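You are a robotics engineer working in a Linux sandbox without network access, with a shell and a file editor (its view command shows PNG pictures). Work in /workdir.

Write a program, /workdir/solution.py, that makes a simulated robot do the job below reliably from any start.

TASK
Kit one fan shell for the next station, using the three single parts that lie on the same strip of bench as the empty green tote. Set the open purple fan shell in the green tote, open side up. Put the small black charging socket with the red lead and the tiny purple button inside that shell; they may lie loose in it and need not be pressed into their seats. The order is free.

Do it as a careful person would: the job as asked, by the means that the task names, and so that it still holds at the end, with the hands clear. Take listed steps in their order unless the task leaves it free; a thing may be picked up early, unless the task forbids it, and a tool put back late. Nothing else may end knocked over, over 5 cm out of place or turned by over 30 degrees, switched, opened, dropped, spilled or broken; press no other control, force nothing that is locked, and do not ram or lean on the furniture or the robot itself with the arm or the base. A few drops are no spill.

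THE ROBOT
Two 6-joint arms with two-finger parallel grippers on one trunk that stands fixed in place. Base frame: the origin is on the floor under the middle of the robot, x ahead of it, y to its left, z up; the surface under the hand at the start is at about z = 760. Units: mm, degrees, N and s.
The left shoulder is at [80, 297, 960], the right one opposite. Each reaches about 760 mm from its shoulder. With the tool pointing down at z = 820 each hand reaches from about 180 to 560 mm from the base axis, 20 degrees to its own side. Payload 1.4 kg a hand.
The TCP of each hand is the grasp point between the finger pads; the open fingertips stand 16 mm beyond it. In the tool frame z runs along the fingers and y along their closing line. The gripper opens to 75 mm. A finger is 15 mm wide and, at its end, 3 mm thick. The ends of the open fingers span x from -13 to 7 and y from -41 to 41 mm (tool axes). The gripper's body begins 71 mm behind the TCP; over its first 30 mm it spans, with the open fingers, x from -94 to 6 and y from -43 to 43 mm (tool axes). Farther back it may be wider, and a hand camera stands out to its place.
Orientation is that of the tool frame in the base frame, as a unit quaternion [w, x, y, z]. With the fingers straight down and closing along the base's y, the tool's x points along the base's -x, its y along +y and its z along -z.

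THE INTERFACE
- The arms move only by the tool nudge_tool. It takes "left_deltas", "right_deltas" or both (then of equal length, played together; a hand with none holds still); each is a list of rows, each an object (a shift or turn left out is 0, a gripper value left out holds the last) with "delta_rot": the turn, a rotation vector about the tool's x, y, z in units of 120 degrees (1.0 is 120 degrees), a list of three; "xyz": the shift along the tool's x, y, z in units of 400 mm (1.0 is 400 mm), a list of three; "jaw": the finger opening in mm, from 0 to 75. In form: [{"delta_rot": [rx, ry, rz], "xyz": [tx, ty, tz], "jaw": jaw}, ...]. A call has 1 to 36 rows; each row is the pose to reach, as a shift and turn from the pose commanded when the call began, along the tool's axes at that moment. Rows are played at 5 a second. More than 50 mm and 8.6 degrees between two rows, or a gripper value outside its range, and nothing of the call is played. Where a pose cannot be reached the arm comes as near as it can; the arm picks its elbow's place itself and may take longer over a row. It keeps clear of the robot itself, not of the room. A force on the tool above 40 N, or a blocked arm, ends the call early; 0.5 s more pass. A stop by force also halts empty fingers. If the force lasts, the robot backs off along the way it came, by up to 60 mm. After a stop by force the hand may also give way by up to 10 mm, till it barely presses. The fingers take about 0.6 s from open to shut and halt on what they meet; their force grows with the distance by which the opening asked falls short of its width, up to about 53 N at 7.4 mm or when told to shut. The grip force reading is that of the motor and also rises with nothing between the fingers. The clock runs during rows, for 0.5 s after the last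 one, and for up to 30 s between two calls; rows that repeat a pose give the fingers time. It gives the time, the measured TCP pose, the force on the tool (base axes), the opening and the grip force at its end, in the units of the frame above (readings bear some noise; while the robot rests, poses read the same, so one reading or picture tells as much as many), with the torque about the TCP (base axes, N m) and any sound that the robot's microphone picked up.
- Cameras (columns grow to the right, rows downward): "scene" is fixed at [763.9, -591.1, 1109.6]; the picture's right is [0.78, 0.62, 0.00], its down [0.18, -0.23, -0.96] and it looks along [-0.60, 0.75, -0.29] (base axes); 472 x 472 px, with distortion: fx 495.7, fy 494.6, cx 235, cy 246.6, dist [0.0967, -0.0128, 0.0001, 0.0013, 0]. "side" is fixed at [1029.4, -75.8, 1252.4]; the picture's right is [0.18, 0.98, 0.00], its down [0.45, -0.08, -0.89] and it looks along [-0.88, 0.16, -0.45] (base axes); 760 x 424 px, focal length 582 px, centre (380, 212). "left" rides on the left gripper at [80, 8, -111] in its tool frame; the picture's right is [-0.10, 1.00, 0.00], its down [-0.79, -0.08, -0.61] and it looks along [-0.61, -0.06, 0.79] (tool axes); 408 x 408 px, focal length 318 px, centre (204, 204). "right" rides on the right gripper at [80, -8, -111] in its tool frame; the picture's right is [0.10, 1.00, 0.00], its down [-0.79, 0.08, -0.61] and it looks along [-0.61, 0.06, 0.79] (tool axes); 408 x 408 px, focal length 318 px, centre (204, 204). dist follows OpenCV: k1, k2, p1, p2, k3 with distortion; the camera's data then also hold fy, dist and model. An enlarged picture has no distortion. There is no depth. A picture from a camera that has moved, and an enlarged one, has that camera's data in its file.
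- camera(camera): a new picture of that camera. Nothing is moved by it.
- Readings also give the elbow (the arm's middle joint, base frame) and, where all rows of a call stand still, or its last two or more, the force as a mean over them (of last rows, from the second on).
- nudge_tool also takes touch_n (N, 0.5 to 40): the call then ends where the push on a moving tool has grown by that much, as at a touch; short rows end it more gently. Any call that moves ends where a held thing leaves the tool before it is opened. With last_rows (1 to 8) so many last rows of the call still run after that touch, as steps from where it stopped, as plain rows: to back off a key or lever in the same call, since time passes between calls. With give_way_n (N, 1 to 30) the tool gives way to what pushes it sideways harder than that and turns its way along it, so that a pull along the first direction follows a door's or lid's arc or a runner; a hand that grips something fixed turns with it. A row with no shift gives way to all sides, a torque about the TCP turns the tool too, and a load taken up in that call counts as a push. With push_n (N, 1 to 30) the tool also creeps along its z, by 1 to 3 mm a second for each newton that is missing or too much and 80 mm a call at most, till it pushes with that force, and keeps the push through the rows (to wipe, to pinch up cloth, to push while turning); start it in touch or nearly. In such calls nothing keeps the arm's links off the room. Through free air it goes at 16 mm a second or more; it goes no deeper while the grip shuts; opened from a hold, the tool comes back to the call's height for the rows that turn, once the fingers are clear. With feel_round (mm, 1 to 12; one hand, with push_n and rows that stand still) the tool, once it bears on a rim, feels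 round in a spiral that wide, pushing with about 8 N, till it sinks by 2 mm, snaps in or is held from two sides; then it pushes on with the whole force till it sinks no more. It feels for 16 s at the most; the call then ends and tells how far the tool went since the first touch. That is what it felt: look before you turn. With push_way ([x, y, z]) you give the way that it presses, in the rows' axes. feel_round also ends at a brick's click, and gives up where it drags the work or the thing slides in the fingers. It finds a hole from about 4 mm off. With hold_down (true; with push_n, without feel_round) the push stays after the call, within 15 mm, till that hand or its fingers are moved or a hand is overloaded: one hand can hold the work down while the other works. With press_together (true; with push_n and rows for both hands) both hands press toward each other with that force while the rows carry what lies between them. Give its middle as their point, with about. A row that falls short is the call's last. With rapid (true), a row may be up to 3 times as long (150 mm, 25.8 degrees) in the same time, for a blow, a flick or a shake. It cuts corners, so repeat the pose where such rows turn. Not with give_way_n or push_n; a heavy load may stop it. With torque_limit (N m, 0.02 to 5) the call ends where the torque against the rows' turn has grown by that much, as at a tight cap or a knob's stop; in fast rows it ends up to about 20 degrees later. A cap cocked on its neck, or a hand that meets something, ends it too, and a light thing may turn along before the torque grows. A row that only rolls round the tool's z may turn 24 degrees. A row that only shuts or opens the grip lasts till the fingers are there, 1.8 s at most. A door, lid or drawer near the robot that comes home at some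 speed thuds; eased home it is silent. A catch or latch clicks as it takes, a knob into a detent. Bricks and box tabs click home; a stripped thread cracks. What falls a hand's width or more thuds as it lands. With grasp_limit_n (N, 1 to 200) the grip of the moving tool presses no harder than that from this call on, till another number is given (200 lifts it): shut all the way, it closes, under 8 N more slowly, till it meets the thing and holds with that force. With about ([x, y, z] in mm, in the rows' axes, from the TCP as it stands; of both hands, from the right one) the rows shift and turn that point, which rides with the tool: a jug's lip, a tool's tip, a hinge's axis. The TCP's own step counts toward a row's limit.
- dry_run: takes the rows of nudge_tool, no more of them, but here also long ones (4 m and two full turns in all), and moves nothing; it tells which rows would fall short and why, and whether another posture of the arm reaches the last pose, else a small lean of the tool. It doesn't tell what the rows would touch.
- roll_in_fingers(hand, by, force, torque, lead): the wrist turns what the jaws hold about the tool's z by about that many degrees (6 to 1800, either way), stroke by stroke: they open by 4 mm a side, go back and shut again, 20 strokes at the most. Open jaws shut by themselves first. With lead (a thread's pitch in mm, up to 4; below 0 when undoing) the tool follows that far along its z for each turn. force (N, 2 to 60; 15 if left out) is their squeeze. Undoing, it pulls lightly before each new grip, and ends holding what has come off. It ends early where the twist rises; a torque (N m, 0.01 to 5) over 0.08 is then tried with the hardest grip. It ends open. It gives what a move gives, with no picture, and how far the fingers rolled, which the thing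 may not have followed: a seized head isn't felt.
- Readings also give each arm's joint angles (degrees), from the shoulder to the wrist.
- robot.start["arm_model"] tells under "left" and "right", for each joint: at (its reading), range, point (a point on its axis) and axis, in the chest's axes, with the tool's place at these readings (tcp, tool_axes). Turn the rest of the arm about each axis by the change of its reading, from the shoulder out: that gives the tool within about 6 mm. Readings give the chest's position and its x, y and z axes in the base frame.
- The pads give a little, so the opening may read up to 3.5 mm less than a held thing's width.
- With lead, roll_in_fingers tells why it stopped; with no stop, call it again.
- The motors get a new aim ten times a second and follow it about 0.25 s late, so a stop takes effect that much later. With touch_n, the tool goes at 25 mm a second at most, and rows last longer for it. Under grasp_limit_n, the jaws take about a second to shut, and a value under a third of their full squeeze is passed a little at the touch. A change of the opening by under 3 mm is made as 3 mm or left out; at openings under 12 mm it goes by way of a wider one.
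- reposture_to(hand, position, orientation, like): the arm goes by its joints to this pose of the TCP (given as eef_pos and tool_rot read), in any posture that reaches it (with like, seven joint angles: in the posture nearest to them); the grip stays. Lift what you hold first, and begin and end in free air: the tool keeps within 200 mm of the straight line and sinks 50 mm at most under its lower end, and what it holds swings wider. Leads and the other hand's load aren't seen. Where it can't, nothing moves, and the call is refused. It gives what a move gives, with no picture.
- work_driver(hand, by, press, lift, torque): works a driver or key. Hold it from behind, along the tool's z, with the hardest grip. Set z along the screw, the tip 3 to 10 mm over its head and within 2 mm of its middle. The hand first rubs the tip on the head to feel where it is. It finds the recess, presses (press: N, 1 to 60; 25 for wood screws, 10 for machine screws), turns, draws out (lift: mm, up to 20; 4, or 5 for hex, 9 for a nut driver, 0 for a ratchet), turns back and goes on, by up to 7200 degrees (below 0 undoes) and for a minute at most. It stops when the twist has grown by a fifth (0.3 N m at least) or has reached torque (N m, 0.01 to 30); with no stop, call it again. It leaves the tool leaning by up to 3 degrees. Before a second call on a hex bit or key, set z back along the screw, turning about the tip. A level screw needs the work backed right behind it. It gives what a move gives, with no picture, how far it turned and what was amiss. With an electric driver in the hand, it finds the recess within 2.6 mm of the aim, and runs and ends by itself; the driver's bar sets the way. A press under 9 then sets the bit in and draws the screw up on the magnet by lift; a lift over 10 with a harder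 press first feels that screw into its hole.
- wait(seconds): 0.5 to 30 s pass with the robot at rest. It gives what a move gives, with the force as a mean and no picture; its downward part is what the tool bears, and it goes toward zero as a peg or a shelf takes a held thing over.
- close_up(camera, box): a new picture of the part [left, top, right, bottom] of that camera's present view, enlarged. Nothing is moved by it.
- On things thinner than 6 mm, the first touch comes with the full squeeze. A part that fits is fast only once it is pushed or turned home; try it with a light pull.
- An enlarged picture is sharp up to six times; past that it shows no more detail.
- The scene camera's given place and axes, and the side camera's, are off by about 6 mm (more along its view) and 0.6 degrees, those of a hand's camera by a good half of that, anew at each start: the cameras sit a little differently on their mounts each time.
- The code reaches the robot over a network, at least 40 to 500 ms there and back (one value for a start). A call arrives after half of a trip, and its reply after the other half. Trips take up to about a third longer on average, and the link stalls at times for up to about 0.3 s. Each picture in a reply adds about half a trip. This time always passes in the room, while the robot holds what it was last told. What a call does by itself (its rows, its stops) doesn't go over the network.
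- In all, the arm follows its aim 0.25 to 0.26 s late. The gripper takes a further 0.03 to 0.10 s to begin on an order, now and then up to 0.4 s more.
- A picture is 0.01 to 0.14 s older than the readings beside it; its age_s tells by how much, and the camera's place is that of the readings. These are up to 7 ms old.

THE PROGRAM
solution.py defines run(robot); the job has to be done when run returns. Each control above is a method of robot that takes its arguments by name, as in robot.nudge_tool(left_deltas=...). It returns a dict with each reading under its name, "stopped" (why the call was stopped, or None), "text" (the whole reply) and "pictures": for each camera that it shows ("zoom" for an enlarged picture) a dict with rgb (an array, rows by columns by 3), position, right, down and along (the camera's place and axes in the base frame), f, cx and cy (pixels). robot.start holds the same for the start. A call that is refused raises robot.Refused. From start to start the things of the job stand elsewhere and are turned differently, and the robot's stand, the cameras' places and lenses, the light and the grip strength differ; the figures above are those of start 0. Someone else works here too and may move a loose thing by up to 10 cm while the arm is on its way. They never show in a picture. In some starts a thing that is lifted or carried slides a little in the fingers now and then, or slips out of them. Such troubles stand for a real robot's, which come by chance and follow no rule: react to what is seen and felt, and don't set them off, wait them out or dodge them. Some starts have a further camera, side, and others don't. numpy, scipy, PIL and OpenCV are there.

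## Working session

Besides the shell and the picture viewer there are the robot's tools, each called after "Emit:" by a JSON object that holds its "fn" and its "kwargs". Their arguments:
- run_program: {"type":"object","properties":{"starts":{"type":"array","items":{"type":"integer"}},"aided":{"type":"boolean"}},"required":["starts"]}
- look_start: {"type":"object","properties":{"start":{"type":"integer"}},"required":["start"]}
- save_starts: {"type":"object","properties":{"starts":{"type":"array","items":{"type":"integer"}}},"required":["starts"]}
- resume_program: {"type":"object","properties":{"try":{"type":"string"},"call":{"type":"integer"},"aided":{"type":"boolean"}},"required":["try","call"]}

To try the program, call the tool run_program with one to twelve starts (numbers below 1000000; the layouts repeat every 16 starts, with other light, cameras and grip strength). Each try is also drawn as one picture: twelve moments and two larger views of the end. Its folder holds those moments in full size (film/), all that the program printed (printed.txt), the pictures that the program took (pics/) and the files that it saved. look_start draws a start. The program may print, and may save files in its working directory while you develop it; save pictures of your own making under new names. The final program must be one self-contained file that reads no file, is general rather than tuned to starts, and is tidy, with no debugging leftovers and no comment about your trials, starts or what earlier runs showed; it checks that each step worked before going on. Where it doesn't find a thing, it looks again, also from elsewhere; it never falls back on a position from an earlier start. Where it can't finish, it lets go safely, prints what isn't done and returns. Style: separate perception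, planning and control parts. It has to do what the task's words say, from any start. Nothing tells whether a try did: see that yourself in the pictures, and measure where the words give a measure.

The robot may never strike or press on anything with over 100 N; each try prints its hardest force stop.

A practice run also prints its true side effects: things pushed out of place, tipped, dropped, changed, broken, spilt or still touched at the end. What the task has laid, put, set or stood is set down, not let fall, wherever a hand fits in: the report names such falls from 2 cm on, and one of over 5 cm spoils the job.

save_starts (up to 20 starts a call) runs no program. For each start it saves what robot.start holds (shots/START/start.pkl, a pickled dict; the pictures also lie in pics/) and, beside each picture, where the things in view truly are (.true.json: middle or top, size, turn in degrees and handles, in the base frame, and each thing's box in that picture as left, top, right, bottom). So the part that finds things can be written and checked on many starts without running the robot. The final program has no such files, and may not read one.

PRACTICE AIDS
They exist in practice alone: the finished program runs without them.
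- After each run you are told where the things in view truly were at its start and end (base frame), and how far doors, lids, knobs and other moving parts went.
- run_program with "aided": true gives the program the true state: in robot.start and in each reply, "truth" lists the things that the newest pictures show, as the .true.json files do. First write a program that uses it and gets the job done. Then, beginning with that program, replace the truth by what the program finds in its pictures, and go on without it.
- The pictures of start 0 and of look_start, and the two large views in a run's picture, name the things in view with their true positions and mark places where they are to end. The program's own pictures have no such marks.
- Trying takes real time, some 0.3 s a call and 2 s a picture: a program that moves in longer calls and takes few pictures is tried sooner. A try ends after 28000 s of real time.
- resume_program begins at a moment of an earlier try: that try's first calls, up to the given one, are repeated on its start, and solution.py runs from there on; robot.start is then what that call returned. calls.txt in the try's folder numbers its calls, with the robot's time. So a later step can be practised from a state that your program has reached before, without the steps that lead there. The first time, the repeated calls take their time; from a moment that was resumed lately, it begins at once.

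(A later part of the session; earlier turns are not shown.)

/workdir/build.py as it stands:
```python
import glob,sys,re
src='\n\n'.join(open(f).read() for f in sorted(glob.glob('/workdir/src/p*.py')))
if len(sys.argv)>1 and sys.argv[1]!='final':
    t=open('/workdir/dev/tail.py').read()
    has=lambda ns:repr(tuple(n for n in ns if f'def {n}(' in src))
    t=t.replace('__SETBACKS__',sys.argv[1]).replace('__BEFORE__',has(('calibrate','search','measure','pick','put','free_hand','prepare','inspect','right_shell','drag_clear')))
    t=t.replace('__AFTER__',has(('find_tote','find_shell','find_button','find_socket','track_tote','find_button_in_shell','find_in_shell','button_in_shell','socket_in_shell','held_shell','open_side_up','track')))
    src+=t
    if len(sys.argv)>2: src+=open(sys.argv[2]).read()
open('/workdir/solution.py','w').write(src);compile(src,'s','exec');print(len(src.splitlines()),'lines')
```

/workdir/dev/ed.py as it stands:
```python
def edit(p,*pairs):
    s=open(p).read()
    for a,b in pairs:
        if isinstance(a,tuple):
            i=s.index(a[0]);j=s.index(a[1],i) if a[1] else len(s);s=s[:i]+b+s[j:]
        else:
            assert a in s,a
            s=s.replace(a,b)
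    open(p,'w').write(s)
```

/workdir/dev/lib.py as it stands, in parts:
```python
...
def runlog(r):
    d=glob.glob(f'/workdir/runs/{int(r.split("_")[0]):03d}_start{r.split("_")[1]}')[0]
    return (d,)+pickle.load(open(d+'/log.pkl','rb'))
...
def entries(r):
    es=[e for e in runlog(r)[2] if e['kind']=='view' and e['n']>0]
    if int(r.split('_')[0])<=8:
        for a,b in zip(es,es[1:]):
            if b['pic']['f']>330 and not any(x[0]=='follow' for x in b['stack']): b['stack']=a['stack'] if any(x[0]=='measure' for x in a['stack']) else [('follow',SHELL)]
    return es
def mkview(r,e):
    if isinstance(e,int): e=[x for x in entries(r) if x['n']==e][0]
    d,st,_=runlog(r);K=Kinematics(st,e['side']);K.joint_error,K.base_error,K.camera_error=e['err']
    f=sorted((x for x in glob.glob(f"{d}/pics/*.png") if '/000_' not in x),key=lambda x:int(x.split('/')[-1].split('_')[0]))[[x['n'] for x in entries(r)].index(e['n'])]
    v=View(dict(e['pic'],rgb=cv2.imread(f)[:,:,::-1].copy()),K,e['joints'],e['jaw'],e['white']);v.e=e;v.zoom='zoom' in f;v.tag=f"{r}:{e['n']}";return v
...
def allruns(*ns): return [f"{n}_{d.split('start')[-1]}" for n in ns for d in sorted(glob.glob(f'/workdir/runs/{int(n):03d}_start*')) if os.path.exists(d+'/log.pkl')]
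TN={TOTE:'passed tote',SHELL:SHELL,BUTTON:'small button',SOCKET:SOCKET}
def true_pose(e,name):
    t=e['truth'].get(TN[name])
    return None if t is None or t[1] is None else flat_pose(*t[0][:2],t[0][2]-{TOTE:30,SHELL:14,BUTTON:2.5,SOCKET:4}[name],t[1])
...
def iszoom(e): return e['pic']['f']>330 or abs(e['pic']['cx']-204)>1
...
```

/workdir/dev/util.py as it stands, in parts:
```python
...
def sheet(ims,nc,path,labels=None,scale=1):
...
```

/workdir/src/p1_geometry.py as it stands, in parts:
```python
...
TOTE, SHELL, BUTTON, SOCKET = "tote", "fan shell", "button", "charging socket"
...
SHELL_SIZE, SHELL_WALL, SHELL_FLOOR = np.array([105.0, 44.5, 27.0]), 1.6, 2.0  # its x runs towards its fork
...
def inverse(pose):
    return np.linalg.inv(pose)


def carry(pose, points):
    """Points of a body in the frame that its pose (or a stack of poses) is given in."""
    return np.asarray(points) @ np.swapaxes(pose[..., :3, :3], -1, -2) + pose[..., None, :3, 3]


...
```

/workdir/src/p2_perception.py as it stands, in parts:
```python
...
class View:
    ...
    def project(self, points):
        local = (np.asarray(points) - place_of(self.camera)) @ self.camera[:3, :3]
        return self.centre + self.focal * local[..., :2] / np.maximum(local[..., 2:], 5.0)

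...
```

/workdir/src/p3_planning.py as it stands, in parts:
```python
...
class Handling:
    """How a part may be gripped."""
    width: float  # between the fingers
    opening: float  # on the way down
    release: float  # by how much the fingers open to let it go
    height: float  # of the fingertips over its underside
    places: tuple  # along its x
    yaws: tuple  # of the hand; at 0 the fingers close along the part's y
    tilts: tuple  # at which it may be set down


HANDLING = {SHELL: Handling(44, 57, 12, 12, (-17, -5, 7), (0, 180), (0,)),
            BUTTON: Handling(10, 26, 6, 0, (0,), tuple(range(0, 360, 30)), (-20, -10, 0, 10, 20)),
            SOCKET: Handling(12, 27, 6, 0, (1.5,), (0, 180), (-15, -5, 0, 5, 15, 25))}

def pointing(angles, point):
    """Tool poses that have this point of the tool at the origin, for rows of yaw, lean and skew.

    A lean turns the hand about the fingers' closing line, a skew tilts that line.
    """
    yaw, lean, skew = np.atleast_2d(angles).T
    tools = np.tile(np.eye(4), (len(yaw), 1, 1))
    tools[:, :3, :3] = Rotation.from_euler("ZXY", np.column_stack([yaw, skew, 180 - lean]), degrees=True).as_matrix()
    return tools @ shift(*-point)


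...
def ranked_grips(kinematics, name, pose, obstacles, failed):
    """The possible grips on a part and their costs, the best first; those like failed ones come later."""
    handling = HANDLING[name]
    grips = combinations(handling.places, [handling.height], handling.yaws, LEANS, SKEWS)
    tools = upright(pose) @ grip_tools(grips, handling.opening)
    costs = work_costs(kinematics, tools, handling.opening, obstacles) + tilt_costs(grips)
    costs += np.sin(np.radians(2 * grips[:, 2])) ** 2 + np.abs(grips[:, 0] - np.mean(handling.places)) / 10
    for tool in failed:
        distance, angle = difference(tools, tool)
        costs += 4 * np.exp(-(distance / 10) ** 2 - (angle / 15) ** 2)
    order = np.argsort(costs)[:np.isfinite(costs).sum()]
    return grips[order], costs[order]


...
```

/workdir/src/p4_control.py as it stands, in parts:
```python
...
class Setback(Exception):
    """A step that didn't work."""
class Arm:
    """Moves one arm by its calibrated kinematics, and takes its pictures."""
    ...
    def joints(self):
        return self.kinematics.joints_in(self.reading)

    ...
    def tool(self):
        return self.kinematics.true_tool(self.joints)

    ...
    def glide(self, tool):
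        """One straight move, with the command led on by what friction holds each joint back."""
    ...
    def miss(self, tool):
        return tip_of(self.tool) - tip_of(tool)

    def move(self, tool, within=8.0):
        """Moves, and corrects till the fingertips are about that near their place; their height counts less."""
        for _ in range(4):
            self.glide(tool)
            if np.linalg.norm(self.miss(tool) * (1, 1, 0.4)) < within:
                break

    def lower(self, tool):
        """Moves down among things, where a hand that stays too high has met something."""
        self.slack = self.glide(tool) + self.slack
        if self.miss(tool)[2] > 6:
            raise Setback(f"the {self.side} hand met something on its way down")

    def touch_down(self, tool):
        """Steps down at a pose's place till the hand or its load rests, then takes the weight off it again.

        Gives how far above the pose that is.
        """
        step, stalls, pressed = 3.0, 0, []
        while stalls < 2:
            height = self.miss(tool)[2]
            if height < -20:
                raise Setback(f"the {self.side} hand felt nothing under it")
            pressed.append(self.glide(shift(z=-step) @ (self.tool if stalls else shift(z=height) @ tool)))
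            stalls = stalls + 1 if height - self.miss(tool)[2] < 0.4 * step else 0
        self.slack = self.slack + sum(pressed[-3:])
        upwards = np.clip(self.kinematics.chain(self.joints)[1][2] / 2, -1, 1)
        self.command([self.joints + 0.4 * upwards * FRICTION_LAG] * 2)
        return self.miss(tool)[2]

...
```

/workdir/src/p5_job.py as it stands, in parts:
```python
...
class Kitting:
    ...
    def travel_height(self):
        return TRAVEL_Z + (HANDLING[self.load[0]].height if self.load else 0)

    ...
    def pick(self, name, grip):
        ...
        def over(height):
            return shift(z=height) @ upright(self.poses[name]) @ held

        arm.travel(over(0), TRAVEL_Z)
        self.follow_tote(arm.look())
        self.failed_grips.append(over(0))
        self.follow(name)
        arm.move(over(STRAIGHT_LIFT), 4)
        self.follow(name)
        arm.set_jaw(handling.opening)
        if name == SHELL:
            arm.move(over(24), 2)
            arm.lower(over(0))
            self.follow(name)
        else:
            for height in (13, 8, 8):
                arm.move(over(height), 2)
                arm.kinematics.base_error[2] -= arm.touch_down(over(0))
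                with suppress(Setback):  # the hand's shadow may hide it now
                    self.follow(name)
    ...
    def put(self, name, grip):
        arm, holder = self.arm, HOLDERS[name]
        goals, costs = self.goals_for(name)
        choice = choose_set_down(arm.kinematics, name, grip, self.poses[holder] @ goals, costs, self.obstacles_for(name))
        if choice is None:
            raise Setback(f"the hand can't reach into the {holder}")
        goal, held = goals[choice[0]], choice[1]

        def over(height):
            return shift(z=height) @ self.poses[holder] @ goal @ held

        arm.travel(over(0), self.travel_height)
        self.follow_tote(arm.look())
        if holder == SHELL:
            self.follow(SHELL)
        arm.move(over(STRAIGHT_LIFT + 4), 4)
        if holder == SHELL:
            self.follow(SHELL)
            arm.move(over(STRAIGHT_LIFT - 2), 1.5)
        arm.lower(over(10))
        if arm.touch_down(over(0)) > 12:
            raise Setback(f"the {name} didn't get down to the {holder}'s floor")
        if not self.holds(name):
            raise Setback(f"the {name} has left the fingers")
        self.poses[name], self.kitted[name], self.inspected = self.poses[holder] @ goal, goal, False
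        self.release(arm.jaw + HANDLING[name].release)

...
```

View /workdir/view/a.png

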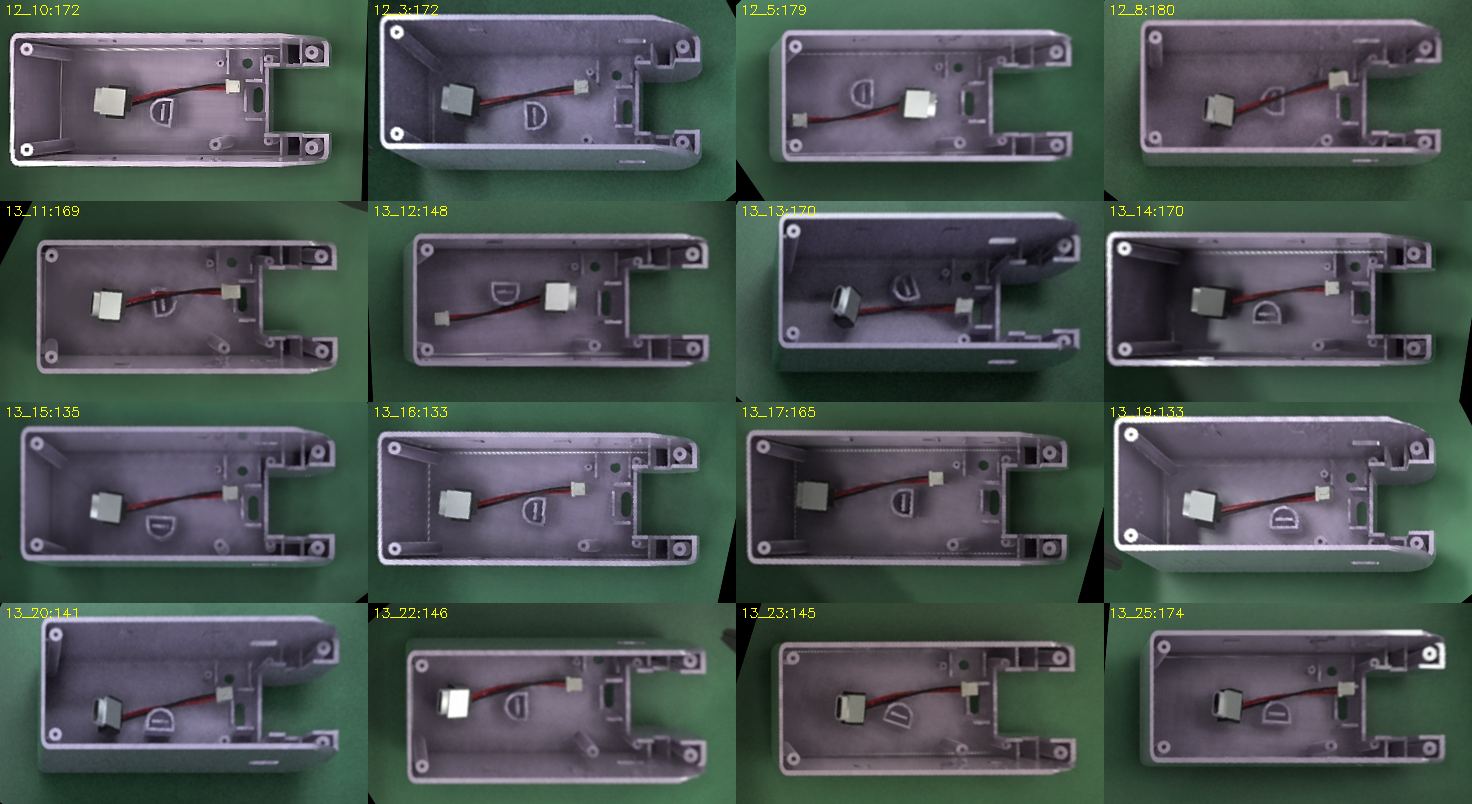

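```bash
cd /workdir && python - <<'EOF'
import sys;sys.path.insert(0,'dev')
from ed import edit
edit('src/p3_planning.py',
("    height: float  # of the fingertips over its underside\n","    hang: float  # how far it may reach below the fingertips, once it has slid\n    heights: tuple  # of the fingertips over its underside\n"),
(("HANDLING = {","\n\ndef pointing"),"""HANDLING = {SHELL: Handling(44, 57, 12, 22, (7, 13), (-17, -5, 7), (0, 180), (0,)),
            BUTTON: Handling(10, 26, 6, 3, (0,), (0,), tuple(range(0, 360, 30)), (-20, -10, 0, 10, 20)),
            SOCKET: Handling(12, 27, 6, 4, (0,), (1.5,), (0, 180), (-15, -5, 0, 5, 15, 25))}
"""),
("handling.places, [handling.height],","handling.places, handling.heights,"),
("np.abs(grips[:, 0] - np.mean(handling.places)) / 10\n","np.abs(grips[:, 0] - np.mean(handling.places)) / 10\n    costs += grips[:, 1] / 3\n"))
edit('src/p4_control.py',
(("        self.slack = self.glide(tool) + self.slack\n","    def touch_down"),'''        shortfall = self.glide(tool)
        if self.miss(tool)[2] > 10:
            self.slack = self.slack + shortfall
            raise Setback(f"the {self.side} hand met something on its way down")
        if self.miss(tool)[2] > 3:
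            self.glide(tool)

'''))
edit('src/p5_job.py',("HANDLING[self.load[0]].height if","HANDLING[self.load[0]].hang if"),
("""        arm.lower(over(10))
        if arm.touch_down(over(0)) > 12:""","""        slide = HANDLING[name].hang - grip[1]
        arm.lower(over(slide + 7))
        if arm.touch_down(over(0)) > slide + 10:"""),
("arm.move(over(24), 2)","arm.move(over(SHELL_SIZE[2] + 8 - grip[1]), 2)"))
EOF
cat > dev/x2.py <<'EOF'

# dev only: open the jaws once for each part, somewhere on the long stretch of its carry
_play=Arm.play;_DROPPED=set()
def _play2(s,rows,**k):
    job=_S['job']
    if job.load and job.load[0] not in _DROPPED and 'xyz' in rows[0] and np.linalg.norm((s.tool[:3,:3]@rows[-1]['xyz'])[:2])*400>60:
        _DROPPED.add(job.load[0])
        rng=np.random.default_rng(int(abs(s.joints.sum())*1000))
        i=int(rng.uniform(0.45,1.0)*(len(rows)-3))
        rows=[dict(r,**({'jaw':s.jaw+9} if j>=i else {})) for j,r in enumerate(rows[:i+3])]
        _play(s,rows);s.slack=np.zeros(6)
        raise Setback(f'TEST DROP {job.load[0]}')
    _play(s,rows,**k)
Arm.play=_play2
EOF
python build.py 8 dev/x2.py
```

```text
1610 lines
```

Emit:
{"fn": "run_program", "kwargs": {"starts": [21,24,26,27,28,29,30,31], "aided": true}}

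```text
start 21: the program ran to its end; ended at 461 s after 299 calls; force stops 0; side effects: shell tipped; picture: runs/014_start21/film.png
truly, at the start (base frame, mm): fan shell middle [418.0, 177.0, 774.0], turned -30.0 degrees; passed tote middle [472.0, -83.0, 790.0], turned -117.0 degrees; charging socket middle [541.0, -245.0, 764.0], turned 130.0 degrees; small button middle [503.0, 205.0, 762.0], turned -151.0 degrees; socket lead middle [526.0, -217.0, 763.0], turned to -0.0 degrees (shut 0.0, open 105.0); kitchen scale middle [485.0, -400.0, 769.0], turned -90.0 degrees; marker pen middle [465.0, 400.0, 769.0], turned 90.0 degrees; kitchen scale tare button middle [399.0, -455.0, 779.0], slid to -0.0 (shut 0.0, open 2.0)
truly, at the end (base frame, mm): fan shell middle [467.0, -57.0, 777.0], turned -147.0 degrees; passed tote middle [472.0, -83.0, 790.0], turned -117.0 degrees; charging socket middle [541.0, -245.0, 764.0], turned 130.0 degrees; small button middle [503.0, 205.0, 762.0], turned -151.0 degrees; kitchen scale tare button middle [399.0, -455.0, 779.0], slid to -0.0 (shut 0.0, open 2.0); marker pen middle [465.0, 400.0, 769.0], turned 90.0 degrees; counting dish middle [420.0, -572.0, 775.0], turned 93.0 degrees; kitchen scale middle [485.0, -400.0, 769.0], turned -90.0 degrees; socket lead middle [526.0, -217.0, 763.0], turned to -0.0 degrees (shut 0.0, open 105.0)
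truly, parts that move: socket lead turns from 0 (shut) to 105 (open) degrees: -0 at the start, -0 to -0 on the way, -0 at the end; kitchen scale tare button slides from 0 (shut) to 2 (open) mm: -0 at the start, -0 to -0 on the way, -0 at the end
Setback: TEST DROP fan shell
Setback: the fan shell isn't where it was
Setback: the fan shell doesn't lie as it should in the tote
Setback: the fan shell doesn't lie as it should in the tote
Setback: the fan shell doesn't lie as it should in the tote
Setback: the fan shell doesn't lie as it should in the tote
Setback: the fan shell doesn't lie as it should in the tote
Setback: the fan shell doesn't lie as it should in the tote
Not done: the fan shell isn't in the tote.
Not done: the button isn't in the fan shell.
Not done: the charging socket isn't in the fan shell.

start 24: the program ran to its end; ended at 923 s after 439 calls; force stops 0; side effects: none; picture: runs/014_start24/film.png
truly, at the start (base frame, mm): fan shell middle [491.0, 268.0, 774.0], turned 118.0 degrees; passed tote middle [425.0, -5.0, 790.0], turned 10.0 degrees; charging socket middle [491.0, -145.0, 764.0], turned 130.0 degrees; small button middle [374.0, 285.0, 762.0], turned -128.0 degrees; socket lead middle [476.0, -117.0, 763.0], turned to -0.0 degrees (shut 0.0, open 105.0); kitchen scale middle [435.0, -300.0, 769.0], turned -90.0 degrees; kitchen scale tare button middle [349.0, -355.0, 779.0], slid to -0.0 (shut 0.0, open 2.0); marker pen middle [415.0, 500.0, 769.0], turned 90.0 degrees
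truly, at the end (base frame, mm): fan shell middle [385.0, -13.0, 777.0], turned 100.0 degrees; passed tote middle [425.0, -5.0, 790.0], turned 10.0 degrees; charging socket middle [390.0, -48.0, 773.0], turned 163.0 degrees; kitchen scale tare button middle [349.0, -355.0, 779.0], slid to -0.0 (shut 0.0, open 2.0); counting dish middle [370.0, -472.0, 775.0], turned 93.0 degrees; marker pen middle [415.0, 500.0, 769.0], turned 90.0 degrees; kitchen scale middle [435.0, -300.0, 769.0], turned -90.0 degrees; bottom left spares cabinet drawer middle [500.0, -615.0, 783.0], slid to 0.0 (shut 0.0, open 109.0)
truly, parts that move: socket lead turns from 0 (shut) to 105 (open) degrees: -0 at the start, -0.5 to -0 on the way, -0.5 at the end; kitchen scale tare button slides from 0 (shut) to 2 (open) mm: -0 at the start, -0 to -0 on the way, -0 at the end; third left spares cabinet drawer slides from 0 (shut) to 109 (open) mm: 0 at the start, 0 to 0 on the way, 0 at the end; bottom left spares cabinet drawer slides from 0 (shut) to 109 (open) mm: 0 at the start, 0 to 0 on the way, 0 at the end; bottom middle spares cabinet drawer slides from 0 (shut) to 109 (open) mm: 0 at the start, 0 to 0 on the way, 0 at the end
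Setback: TEST DROP fan shell
Setback: TEST DROP button
Setback: the button is nowhere to be seen
Setback: the button is nowhere to be seen
Setback: TEST DROP charging socket
Setback: the button is nowhere to be seen
Setback: the button is nowhere to be seen
Setback: the button is nowhere to be seen
Not done: the button isn't in the fan shell.

start 26: the program ran to its end; ended at 583 s after 368 calls; force stops 0; side effects: shell tipped; picture: runs/014_start26/film.png
truly, at the start (base frame, mm): fan shell middle [544.0, 314.0, 774.0], turned -125.0 degrees; passed tote middle [395.0, -18.0, 790.0], turned -50.0 degrees; charging socket middle [491.0, -195.0, 764.0], turned 130.0 degrees; small button middle [419.0, 303.0, 762.0], turned -129.0 degrees; marker pen middle [415.0, 450.0, 769.0], turned 90.0 degrees; socket lead middle [476.0, -167.0, 763.0], turned to -0.0 degrees (shut 0.0, open 105.0); kitchen scale middle [435.0, -350.0, 769.0], turned -90.0 degrees; kitchen scale tare button middle [349.0, -405.0, 779.0], slid to -0.0 (shut 0.0, open 2.0)
truly, at the end (base frame, mm): fan shell middle [422.0, -43.0, 777.0], turned -140.0 degrees; passed tote middle [395.0, -18.0, 790.0], turned -50.0 degrees; charging socket middle [491.0, -195.0, 764.0], turned 130.0 degrees; small button middle [419.0, 303.0, 762.0], turned -129.0 degrees; kitchen scale tare button middle [349.0, -405.0, 779.0], slid to -0.0 (shut 0.0, open 2.0); counting dish middle [370.0, -522.0, 775.0], turned 93.0 degrees; marker pen middle [415.0, 450.0, 769.0], turned 90.0 degrees; kitchen scale middle [435.0, -350.0, 769.0], turned -90.0 degrees; socket lead middle [476.0, -167.0, 763.0], turned to -0.0 degrees (shut 0.0, open 105.0); bottom left spares cabinet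 drawer middle [500.0, -665.0, 783.0], slid to 0.0 (shut 0.0, open 109.0)
truly, parts that move: socket lead turns from 0 (shut) to 105 (open) degrees: -0 at the start, -0 to -0 on the way, -0 at the end; kitchen scale tare button slides from 0 (shut) to 2 (open) mm: -0 at the start, -0 to -0 on the way, -0 at the end; bottom left spares cabinet drawer slides from 0 (shut) to 109 (open) mm: 0 at the start, 0 to 0 on the way, 0 at the end
Setback: TEST DROP fan shell
Setback: the fan shell doesn't lie as it should in the tote
Setback: the fan shell doesn't lie as it should in the tote
Setback: the fan shell doesn't lie as it should in the tote
Setback: the fan shell doesn't lie as it should in the tote
Setback: the fan shell doesn't lie as it should in the tote
Setback: the fan shell doesn't lie as it should in the tote
Setback: the fan shell doesn't lie as it should in the tote
Not done: the fan shell isn't in the tote.
Not done: the button isn't in the fan shell.
Not done: the charging socket isn't in the fan shell.

start 27: the program ran to its end; ended at 393 s after 231 calls; force stops 0; side effects: none; picture: runs/014_start27/film.png
truly, at the start (base frame, mm): fan shell middle [496.0, 238.0, 774.0], turned -107.0 degrees; passed tote middle [358.0, -49.0, 790.0], turned -164.0 degrees; charging socket middle [441.0, -196.0, 764.0], turned 130.0 degrees; small button middle [366.0, 155.0, 762.0], turned -166.0 degrees; socket lead middle [426.0, -167.0, 763.0], turned to -0.0 degrees (shut 0.0, open 105.0); marker pen middle [365.0, 450.0, 769.0], turned 90.0 degrees; kitchen scale middle [385.0, -350.0, 769.0], turned -90.0 degrees
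truly, at the end (base frame, mm): fan shell middle [322.0, -61.0, 777.0], turned 106.0 degrees; passed tote middle [358.0, -49.0, 790.0], turned -164.0 degrees; charging socket middle [373.0, -121.0, 768.0], turned -137.0 degrees; small button middle [330.0, -88.0, 768.0], turned -164.0 degrees; kitchen scale tare button middle [299.0, -405.0, 779.0], slid to -0.0 (shut 0.0, open 2.0); marker pen middle [365.0, 450.0, 769.0], turned 90.0 degrees; counting dish middle [320.0, -522.0, 775.0], turned 93.0 degrees; kitchen scale middle [385.0, -350.0, 769.0], turned -90.0 degrees; socket lead middle [345.0, -137.0, 767.0], turned to -1.0 degrees (shut 0.0, open 105.0); bottom left spares cabinet drawer middle [450.0, -665.0, 783.0], slid to 0.0 (shut 0.0, open 109.0)
truly, parts that move: socket lead turns from 0 (shut) to 105 (open) degrees: -0 at the start, -1 to -0 on the way, -1 at the end; second left spares cabinet drawer slides from 0 (shut) to 109 (open) mm: 0 at the start, 0 to 0 on the way, 0 at the end; third left spares cabinet drawer slides from 0 (shut) to 109 (open) mm: 0 at the start, 0 to 0 on the way, 0 at the end; third middle spares cabinet drawer slides from 0 (shut) to 109 (open) mm: 0 at the start, 0 to 0 on the way, 0 at the end; kitchen scale tare button slides from 0 (shut) to 2 (open) mm: -0 at the start, -0 to -0 on the way, -0 at the end; bottom left spares cabinet drawer slides from 0 (shut) to 109 (open) mm: 0 at the start, 0 to 0 on the way, 0 at the end
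Setback: TEST DROP fan shell
Setback: TEST DROP button
Setback: TEST DROP charging socket
Setback: no hand can grip the charging socket
Setback: no hand can grip the charging socket
Setback: no hand can grip the charging socket
Setback: no hand can grip the charging socket
Setback: no hand can grip the charging socket
Not done: the charging socket isn't in the fan shell.

start 28: the program ran to its end; ended at 557 s after 305 calls; force stops 0; side effects: none; picture: runs/014_start28/film.png
truly, at the start (base frame, mm): fan shell middle [381.0, 101.0, 774.0], turned -164.0 degrees; passed tote middle [415.0, -82.0, 790.0], turned 27.0 degrees; charging socket middle [491.0, -246.0, 764.0], turned 130.0 degrees; small button middle [425.0, 261.0, 762.0], turned 133.0 degrees; socket lead middle [476.0, -217.0, 763.0], turned to -0.0 degrees (shut 0.0, open 105.0); marker pen middle [415.0, 400.0, 769.0], turned 90.0 degrees; kitchen scale middle [435.0, -400.0, 769.0], turned -90.0 degrees; kitchen scale tare button middle [349.0, -455.0, 779.0], slid to -0.0 (shut 0.0, open 2.0)
truly, at the end (base frame, mm): fan shell middle [396.0, -84.0, 777.0], turned -151.0 degrees; passed tote middle [415.0, -82.0, 790.0], turned 27.0 degrees; charging socket middle [423.0, -157.0, 767.0], turned 162.0 degrees; small button middle [399.0, -52.0, 766.0], turned -140.0 degrees; kitchen scale tare button middle [349.0, -455.0, 779.0], slid to -0.0 (shut 0.0, open 2.0); marker pen middle [415.0, 400.0, 769.0], turned 90.0 degrees; kitchen scale middle [435.0, -400.0, 769.0], turned -90.0 degrees; counting dish middle [370.0, -572.0, 775.0], turned 93.0 degrees; socket lead middle [390.0, -154.0, 768.0], turned to -1.3 degrees (shut 0.0, open 105.0)
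truly, parts that move: socket lead turns from 0 (shut) to 105 (open) degrees: -0 at the start, -1.3 to 0.1 on the way, -1.3 at the end; kitchen scale tare button slides from 0 (shut) to 2 (open) mm: -0 at the start, -0 to -0 on the way, -0 at the end; bottom left spares cabinet drawer slides from 0 (shut) to 109 (open) mm: 0 at the start, 0 to 0 on the way, 0 at the end
Setback: TEST DROP fan shell
Setback: TEST DROP button
Setback: the button isn't where it was
Setback: the fan shell isn't where it was
Setback: the fan shell isn't where it was
Setback: the hand can't reach into the fan shell
Setback: TEST DROP charging socket
Setback: no hand can grip the charging socket
Setback: no hand can grip the charging socket
Setback: the fingers missed the button
Not done: the button isn't in the fan shell.
Not done: the charging socket isn't in the fan shell.

start 29: the program ran to its end; ended at 214 s after 139 calls; force stops 0; side effects: shell tipped; picture: runs/014_start29/film.png
truly, at the start (base frame, mm): fan shell middle [534.0, 206.0, 774.0], turned -153.0 degrees; passed tote middle [494.0, 10.0, 790.0], turned 4.0 degrees; charging socket middle [541.0, -145.0, 764.0], turned 130.0 degrees; small button middle [445.0, 204.0, 762.0], turned 173.0 degrees; socket lead middle [526.0, -117.0, 763.0], turned to -0.0 degrees (shut 0.0, open 105.0); marker pen middle [465.0, 500.0, 769.0], turned 90.0 degrees; kitchen scale tare button middle [399.0, -355.0, 779.0], slid to -0.0 (shut 0.0, open 2.0); kitchen scale middle [485.0, -300.0, 769.0], turned -90.0 degrees
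truly, at the end (base frame, mm): fan shell middle [453.0, 34.0, 786.0], turned -86.0 degrees; passed tote middle [494.0, 10.0, 790.0], turned 4.0 degrees; charging socket middle [541.0, -145.0, 764.0], turned 130.0 degrees; small button middle [445.0, 204.0, 762.0], turned 173.0 degrees; kitchen scale tare button middle [399.0, -355.0, 779.0], slid to -0.0 (shut 0.0, open 2.0); counting dish middle [420.0, -472.0, 775.0], turned 93.0 degrees; marker pen middle [465.0, 500.0, 769.0], turned 90.0 degrees; kitchen scale middle [485.0, -300.0, 769.0], turned -90.0 degrees
truly, parts that move: socket lead turns from 0 (shut) to 105 (open) degrees: -0 at the start, -0 to -0 on the way, -0 at the end; kitchen scale tare button slides from 0 (shut) to 2 (open) mm: -0 at the start, -0 to -0 on the way, -0 at the end; bottom left spares cabinet drawer slides from 0 (shut) to 109 (open) mm: 0 at the start, 0 to 0 on the way, 0 at the end
Setback: TEST DROP fan shell
Setback: the fan shell isn't where it was
Setback: the fan shell doesn't lie as it should in the tote
Setback: the fan shell isn't where it was
Setback: the fan shell isn't where it was
Setback: the fan shell isn't where it was
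Setback: the fan shell isn't where it was
Setback: the fan shell isn't where it was
Not done: the fan shell isn't in the tote.
Not done: the button isn't in the fan shell.
Not done: the charging socket isn't in the fan shell.

start 30: the program ran to its end; ended at 388 s after 210 calls; force stops 0; side effects: none; picture: runs/014_start30/film.png
truly, at the start (base frame, mm): fan shell middle [456.0, 262.0, 774.0], turned -158.0 degrees; passed tote middle [433.0, -6.0, 790.0], turned -86.0 degrees; charging socket middle [491.0, -195.0, 764.0], turned 130.0 degrees; small button middle [349.0, 310.0, 762.0], turned 44.0 degrees; marker pen middle [415.0, 450.0, 769.0], turned 90.0 degrees; socket lead middle [476.0, -167.0, 763.0], turned to -0.0 degrees (shut 0.0, open 105.0); kitchen scale middle [435.0, -350.0, 769.0], turned -90.0 degrees; kitchen scale tare button middle [349.0, -405.0, 779.0], slid to -0.0 (shut 0.0, open 2.0)
truly, at the end (base frame, mm): fan shell middle [431.0, -5.0, 777.0], turned -116.0 degrees; passed tote middle [433.0, -6.0, 790.0], turned -86.0 degrees; charging socket middle [430.0, -3.0, 769.0], turned 70.0 degrees; small button middle [406.0, 116.0, 762.0], turned 52.0 degrees; kitchen scale tare button middle [349.0, -405.0, 779.0], slid to -0.0 (shut 0.0, open 2.0); counting dish middle [370.0, -522.0, 775.0], turned 93.0 degrees; marker pen middle [415.0, 450.0, 769.0], turned 90.0 degrees; kitchen scale middle [435.0, -350.0, 769.0], turned -90.0 degrees; bottom left spares cabinet drawer middle [500.0, -665.0, 783.0], slid to 0.0 (shut 0.0, open 109.0)
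truly, parts that move: socket lead turns from 0 (shut) to 105 (open) degrees: -0 at the start, -22.6 to -0 on the way, -3.6 at the end; kitchen scale tare button slides from 0 (shut) to 2 (open) mm: -0 at the start, -0 to -0 on the way, -0 at the end; bottom left spares cabinet drawer slides from 0 (shut) to 109 (open) mm: 0 at the start, 0 to 0 on the way, 0 at the end
Setback: the fan shell isn't where it was
Setback: TEST DROP fan shell
Setback: TEST DROP button
Setback: no hand can grip the button
Setback: no hand can grip the button
Setback: TEST DROP charging socket
Setback: no hand can grip the button
Setback: no hand can grip the button
Not done: the button isn't in the fan shell.

start 31: the program ran to its end; ended at 537 s after 331 calls; force stops 0; side effects: shell tipped; picture: runs/014_start31/film.png
truly, at the start (base frame, mm): fan shell middle [426.0, 294.0, 774.0], turned -134.0 degrees; passed tote middle [328.0, -14.0, 790.0], turned -93.0 degrees; charging socket middle [441.0, -196.0, 764.0], turned 130.0 degrees; small button middle [488.0, 168.0, 762.0], turned 113.0 degrees; socket lead middle [426.0, -167.0, 763.0], turned to -0.0 degrees (shut 0.0, open 105.0); marker pen middle [365.0, 450.0, 769.0], turned 90.0 degrees; kitchen scale middle [385.0, -350.0, 769.0], turned -90.0 degrees
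truly, at the end (base frame, mm): fan shell middle [363.0, -48.0, 786.0], turned 86.0 degrees; passed tote middle [328.0, -14.0, 790.0], turned -93.0 degrees; charging socket middle [441.0, -196.0, 764.0], turned 130.0 degrees; small button middle [441.0, 90.0, 762.0], turned 95.0 degrees; kitchen scale tare button middle [299.0, -405.0, 779.0], slid to -0.0 (shut 0.0, open 2.0); marker pen middle [365.0, 450.0, 769.0], turned 90.0 degrees; counting dish middle [320.0, -522.0, 775.0], turned 93.0 degrees; kitchen scale middle [385.0, -350.0, 769.0], turned -90.0 degrees; socket lead middle [426.0, -167.0, 763.0], turned to -0.0 degrees (shut 0.0, open 105.0)
truly, parts that move: socket lead turns from 0 (shut) to 105 (open) degrees: -0 at the start, -0 to -0 on the way, -0 at the end; kitchen scale tare button slides from 0 (shut) to 2 (open) mm: -0 at the start, -0 to -0 on the way, -0 at the end
Setback: TEST DROP fan shell
Setback: TEST DROP button
Setback: the fan shell isn't where it was
Setback: the fan shell doesn't lie as it should in the tote
Setback: the fan shell doesn't lie as it should in the tote
Setback: the fan shell doesn't lie as it should in the tote
Setback: the fan shell doesn't lie as it should in the tote
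Setback: the fan shell doesn't lie as it should in the tote
Not done: the fan shell isn't in the tote.
Not done: the button isn't in the fan shell.
Not done: the charging socket isn't in the fan shell.
```

```bash
cd /workdir && cat > dev/t18.py <<'EOF'
from lib import *
import re
ims=[];lab=[]
for r in allruns(*map(int,sys.argv[2:])):
    txt=open(runlog(r)[0]+'/out.txt').read()
    for n,name in re.findall(r'SETBACK (\d+) TEST DROP (.*)',txt):
        if name[0] not in sys.argv[1]: continue
        es=[e for e in entries(r) if e['n']>int(n) and not iszoom(e)]
        e=([e for e in es if ('measure',name) in e['stack']][:1]+es)[0]
        if e['n']>int(n)+25: e=es[0]
        t=e['truth'][TN[name]];loc=carry(inverse(true_pose(e,TOTE)),[t[0]])[0]
        print(r,e['n'],name,t,'in tote frame',loc.round(0))
        v=mkview(r,e);c=v.project(np.array(t[0]));M=np.array([[1.2,0,120-1.2*c[0]],[0,1.2,120-1.2*c[1]]])
        ims.append(cv2.warpAffine(v.rgb,M,(240,240),flags=cv2.INTER_CUBIC));lab.append(v.tag+name[:3])
sheet(ims,6,'view/a.png',lab,1)
EOF
python dev/t18.py fbc 14
```

```text
14_21 44 fan shell ([452.0, 88.0, 812.0], 99.0, 90) in tote frame [-143.  -95.   52.]
14_24 52 fan shell ([403.0, 16.0, 777.0], 102.0, 0) in tote frame [-18.  25.  17.]
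14_24 114 button ([387.0, -24.0, 770.0], -115.0, 90) in tote frame [-41. -12.  10.]
14_24 253 charging socket ([390.0, -48.0, 773.0], 163.0, 110) in tote frame [-42. -36.  13.]
14_26 64 fan shell ([487.0, 180.0, 773.0], 118.0, 180) in tote frame [-93. 198.  13.]
14_27 43 fan shell ([330.0, -36.0, 777.0], 117.0, 0) in tote frame [ 23. -20.  17.]
14_27 112 button ([352.0, 64.0, 762.0], -167.0, 0) in tote frame [ -25. -110.    2.]
14_27 217 charging socket ([373.0, -121.0, 768.0], -137.0, 103) in tote frame [ 5. 73.  8.]
14_28 42 fan shell ([413.0, -45.0, 777.0], 117.0, 0) in tote frame [15. 34. 17.]
14_28 123 button ([398.0, -58.0, 766.0], -154.0, 0) in tote frame [-4. 29.  6.]
14_28 271 charging socket ([423.0, -157.0, 767.0], 162.0, 78) in tote frame [-27. -70.   7.]
14_29 43 fan shell ([524.0, 33.0, 786.0], -20.0, 90) in tote frame [32. 21. 26.]
14_30 51 fan shell ([450.0, 24.0, 777.0], -142.0, 0) in tote frame [-29.  19.  17.]
14_30 123 button ([406.0, 116.0, 762.0], 52.0, 0) in tote frame [-124.  -18.    2.]
14_30 164 charging socket ([453.0, -62.0, 768.0], -79.0, 104) in tote frame [57. 16.  8.]
14_31 42 fan shell ([324.0, 131.0, 782.0], -165.0, 90) in tote frame [-145.  -12.   22.]
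14_31 102 button ([441.0, 90.0, 762.0], 95.0, 0) in tote frame [-110.  107.    2.]
```

View /workdir/view/a.png

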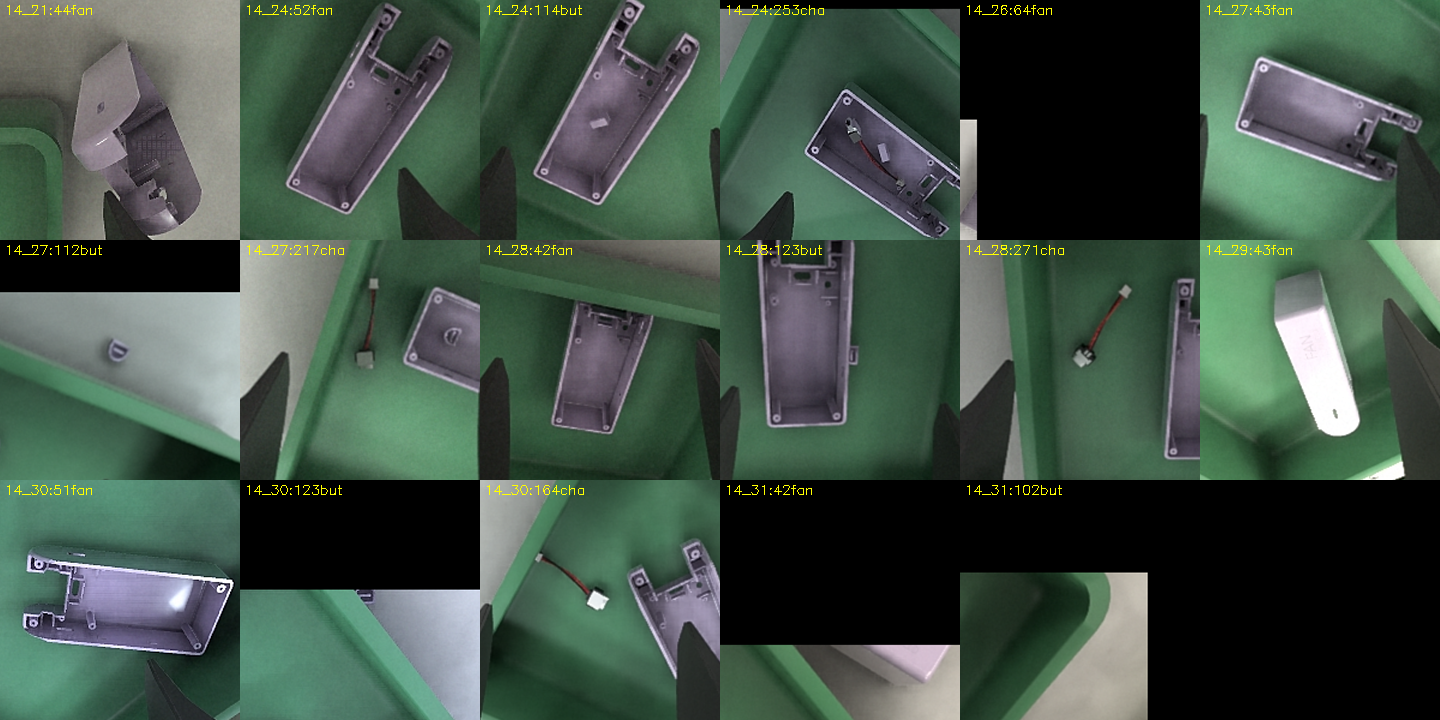

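```bash
cd /workdir && python build.py 6
```

```text
1596 lines
```

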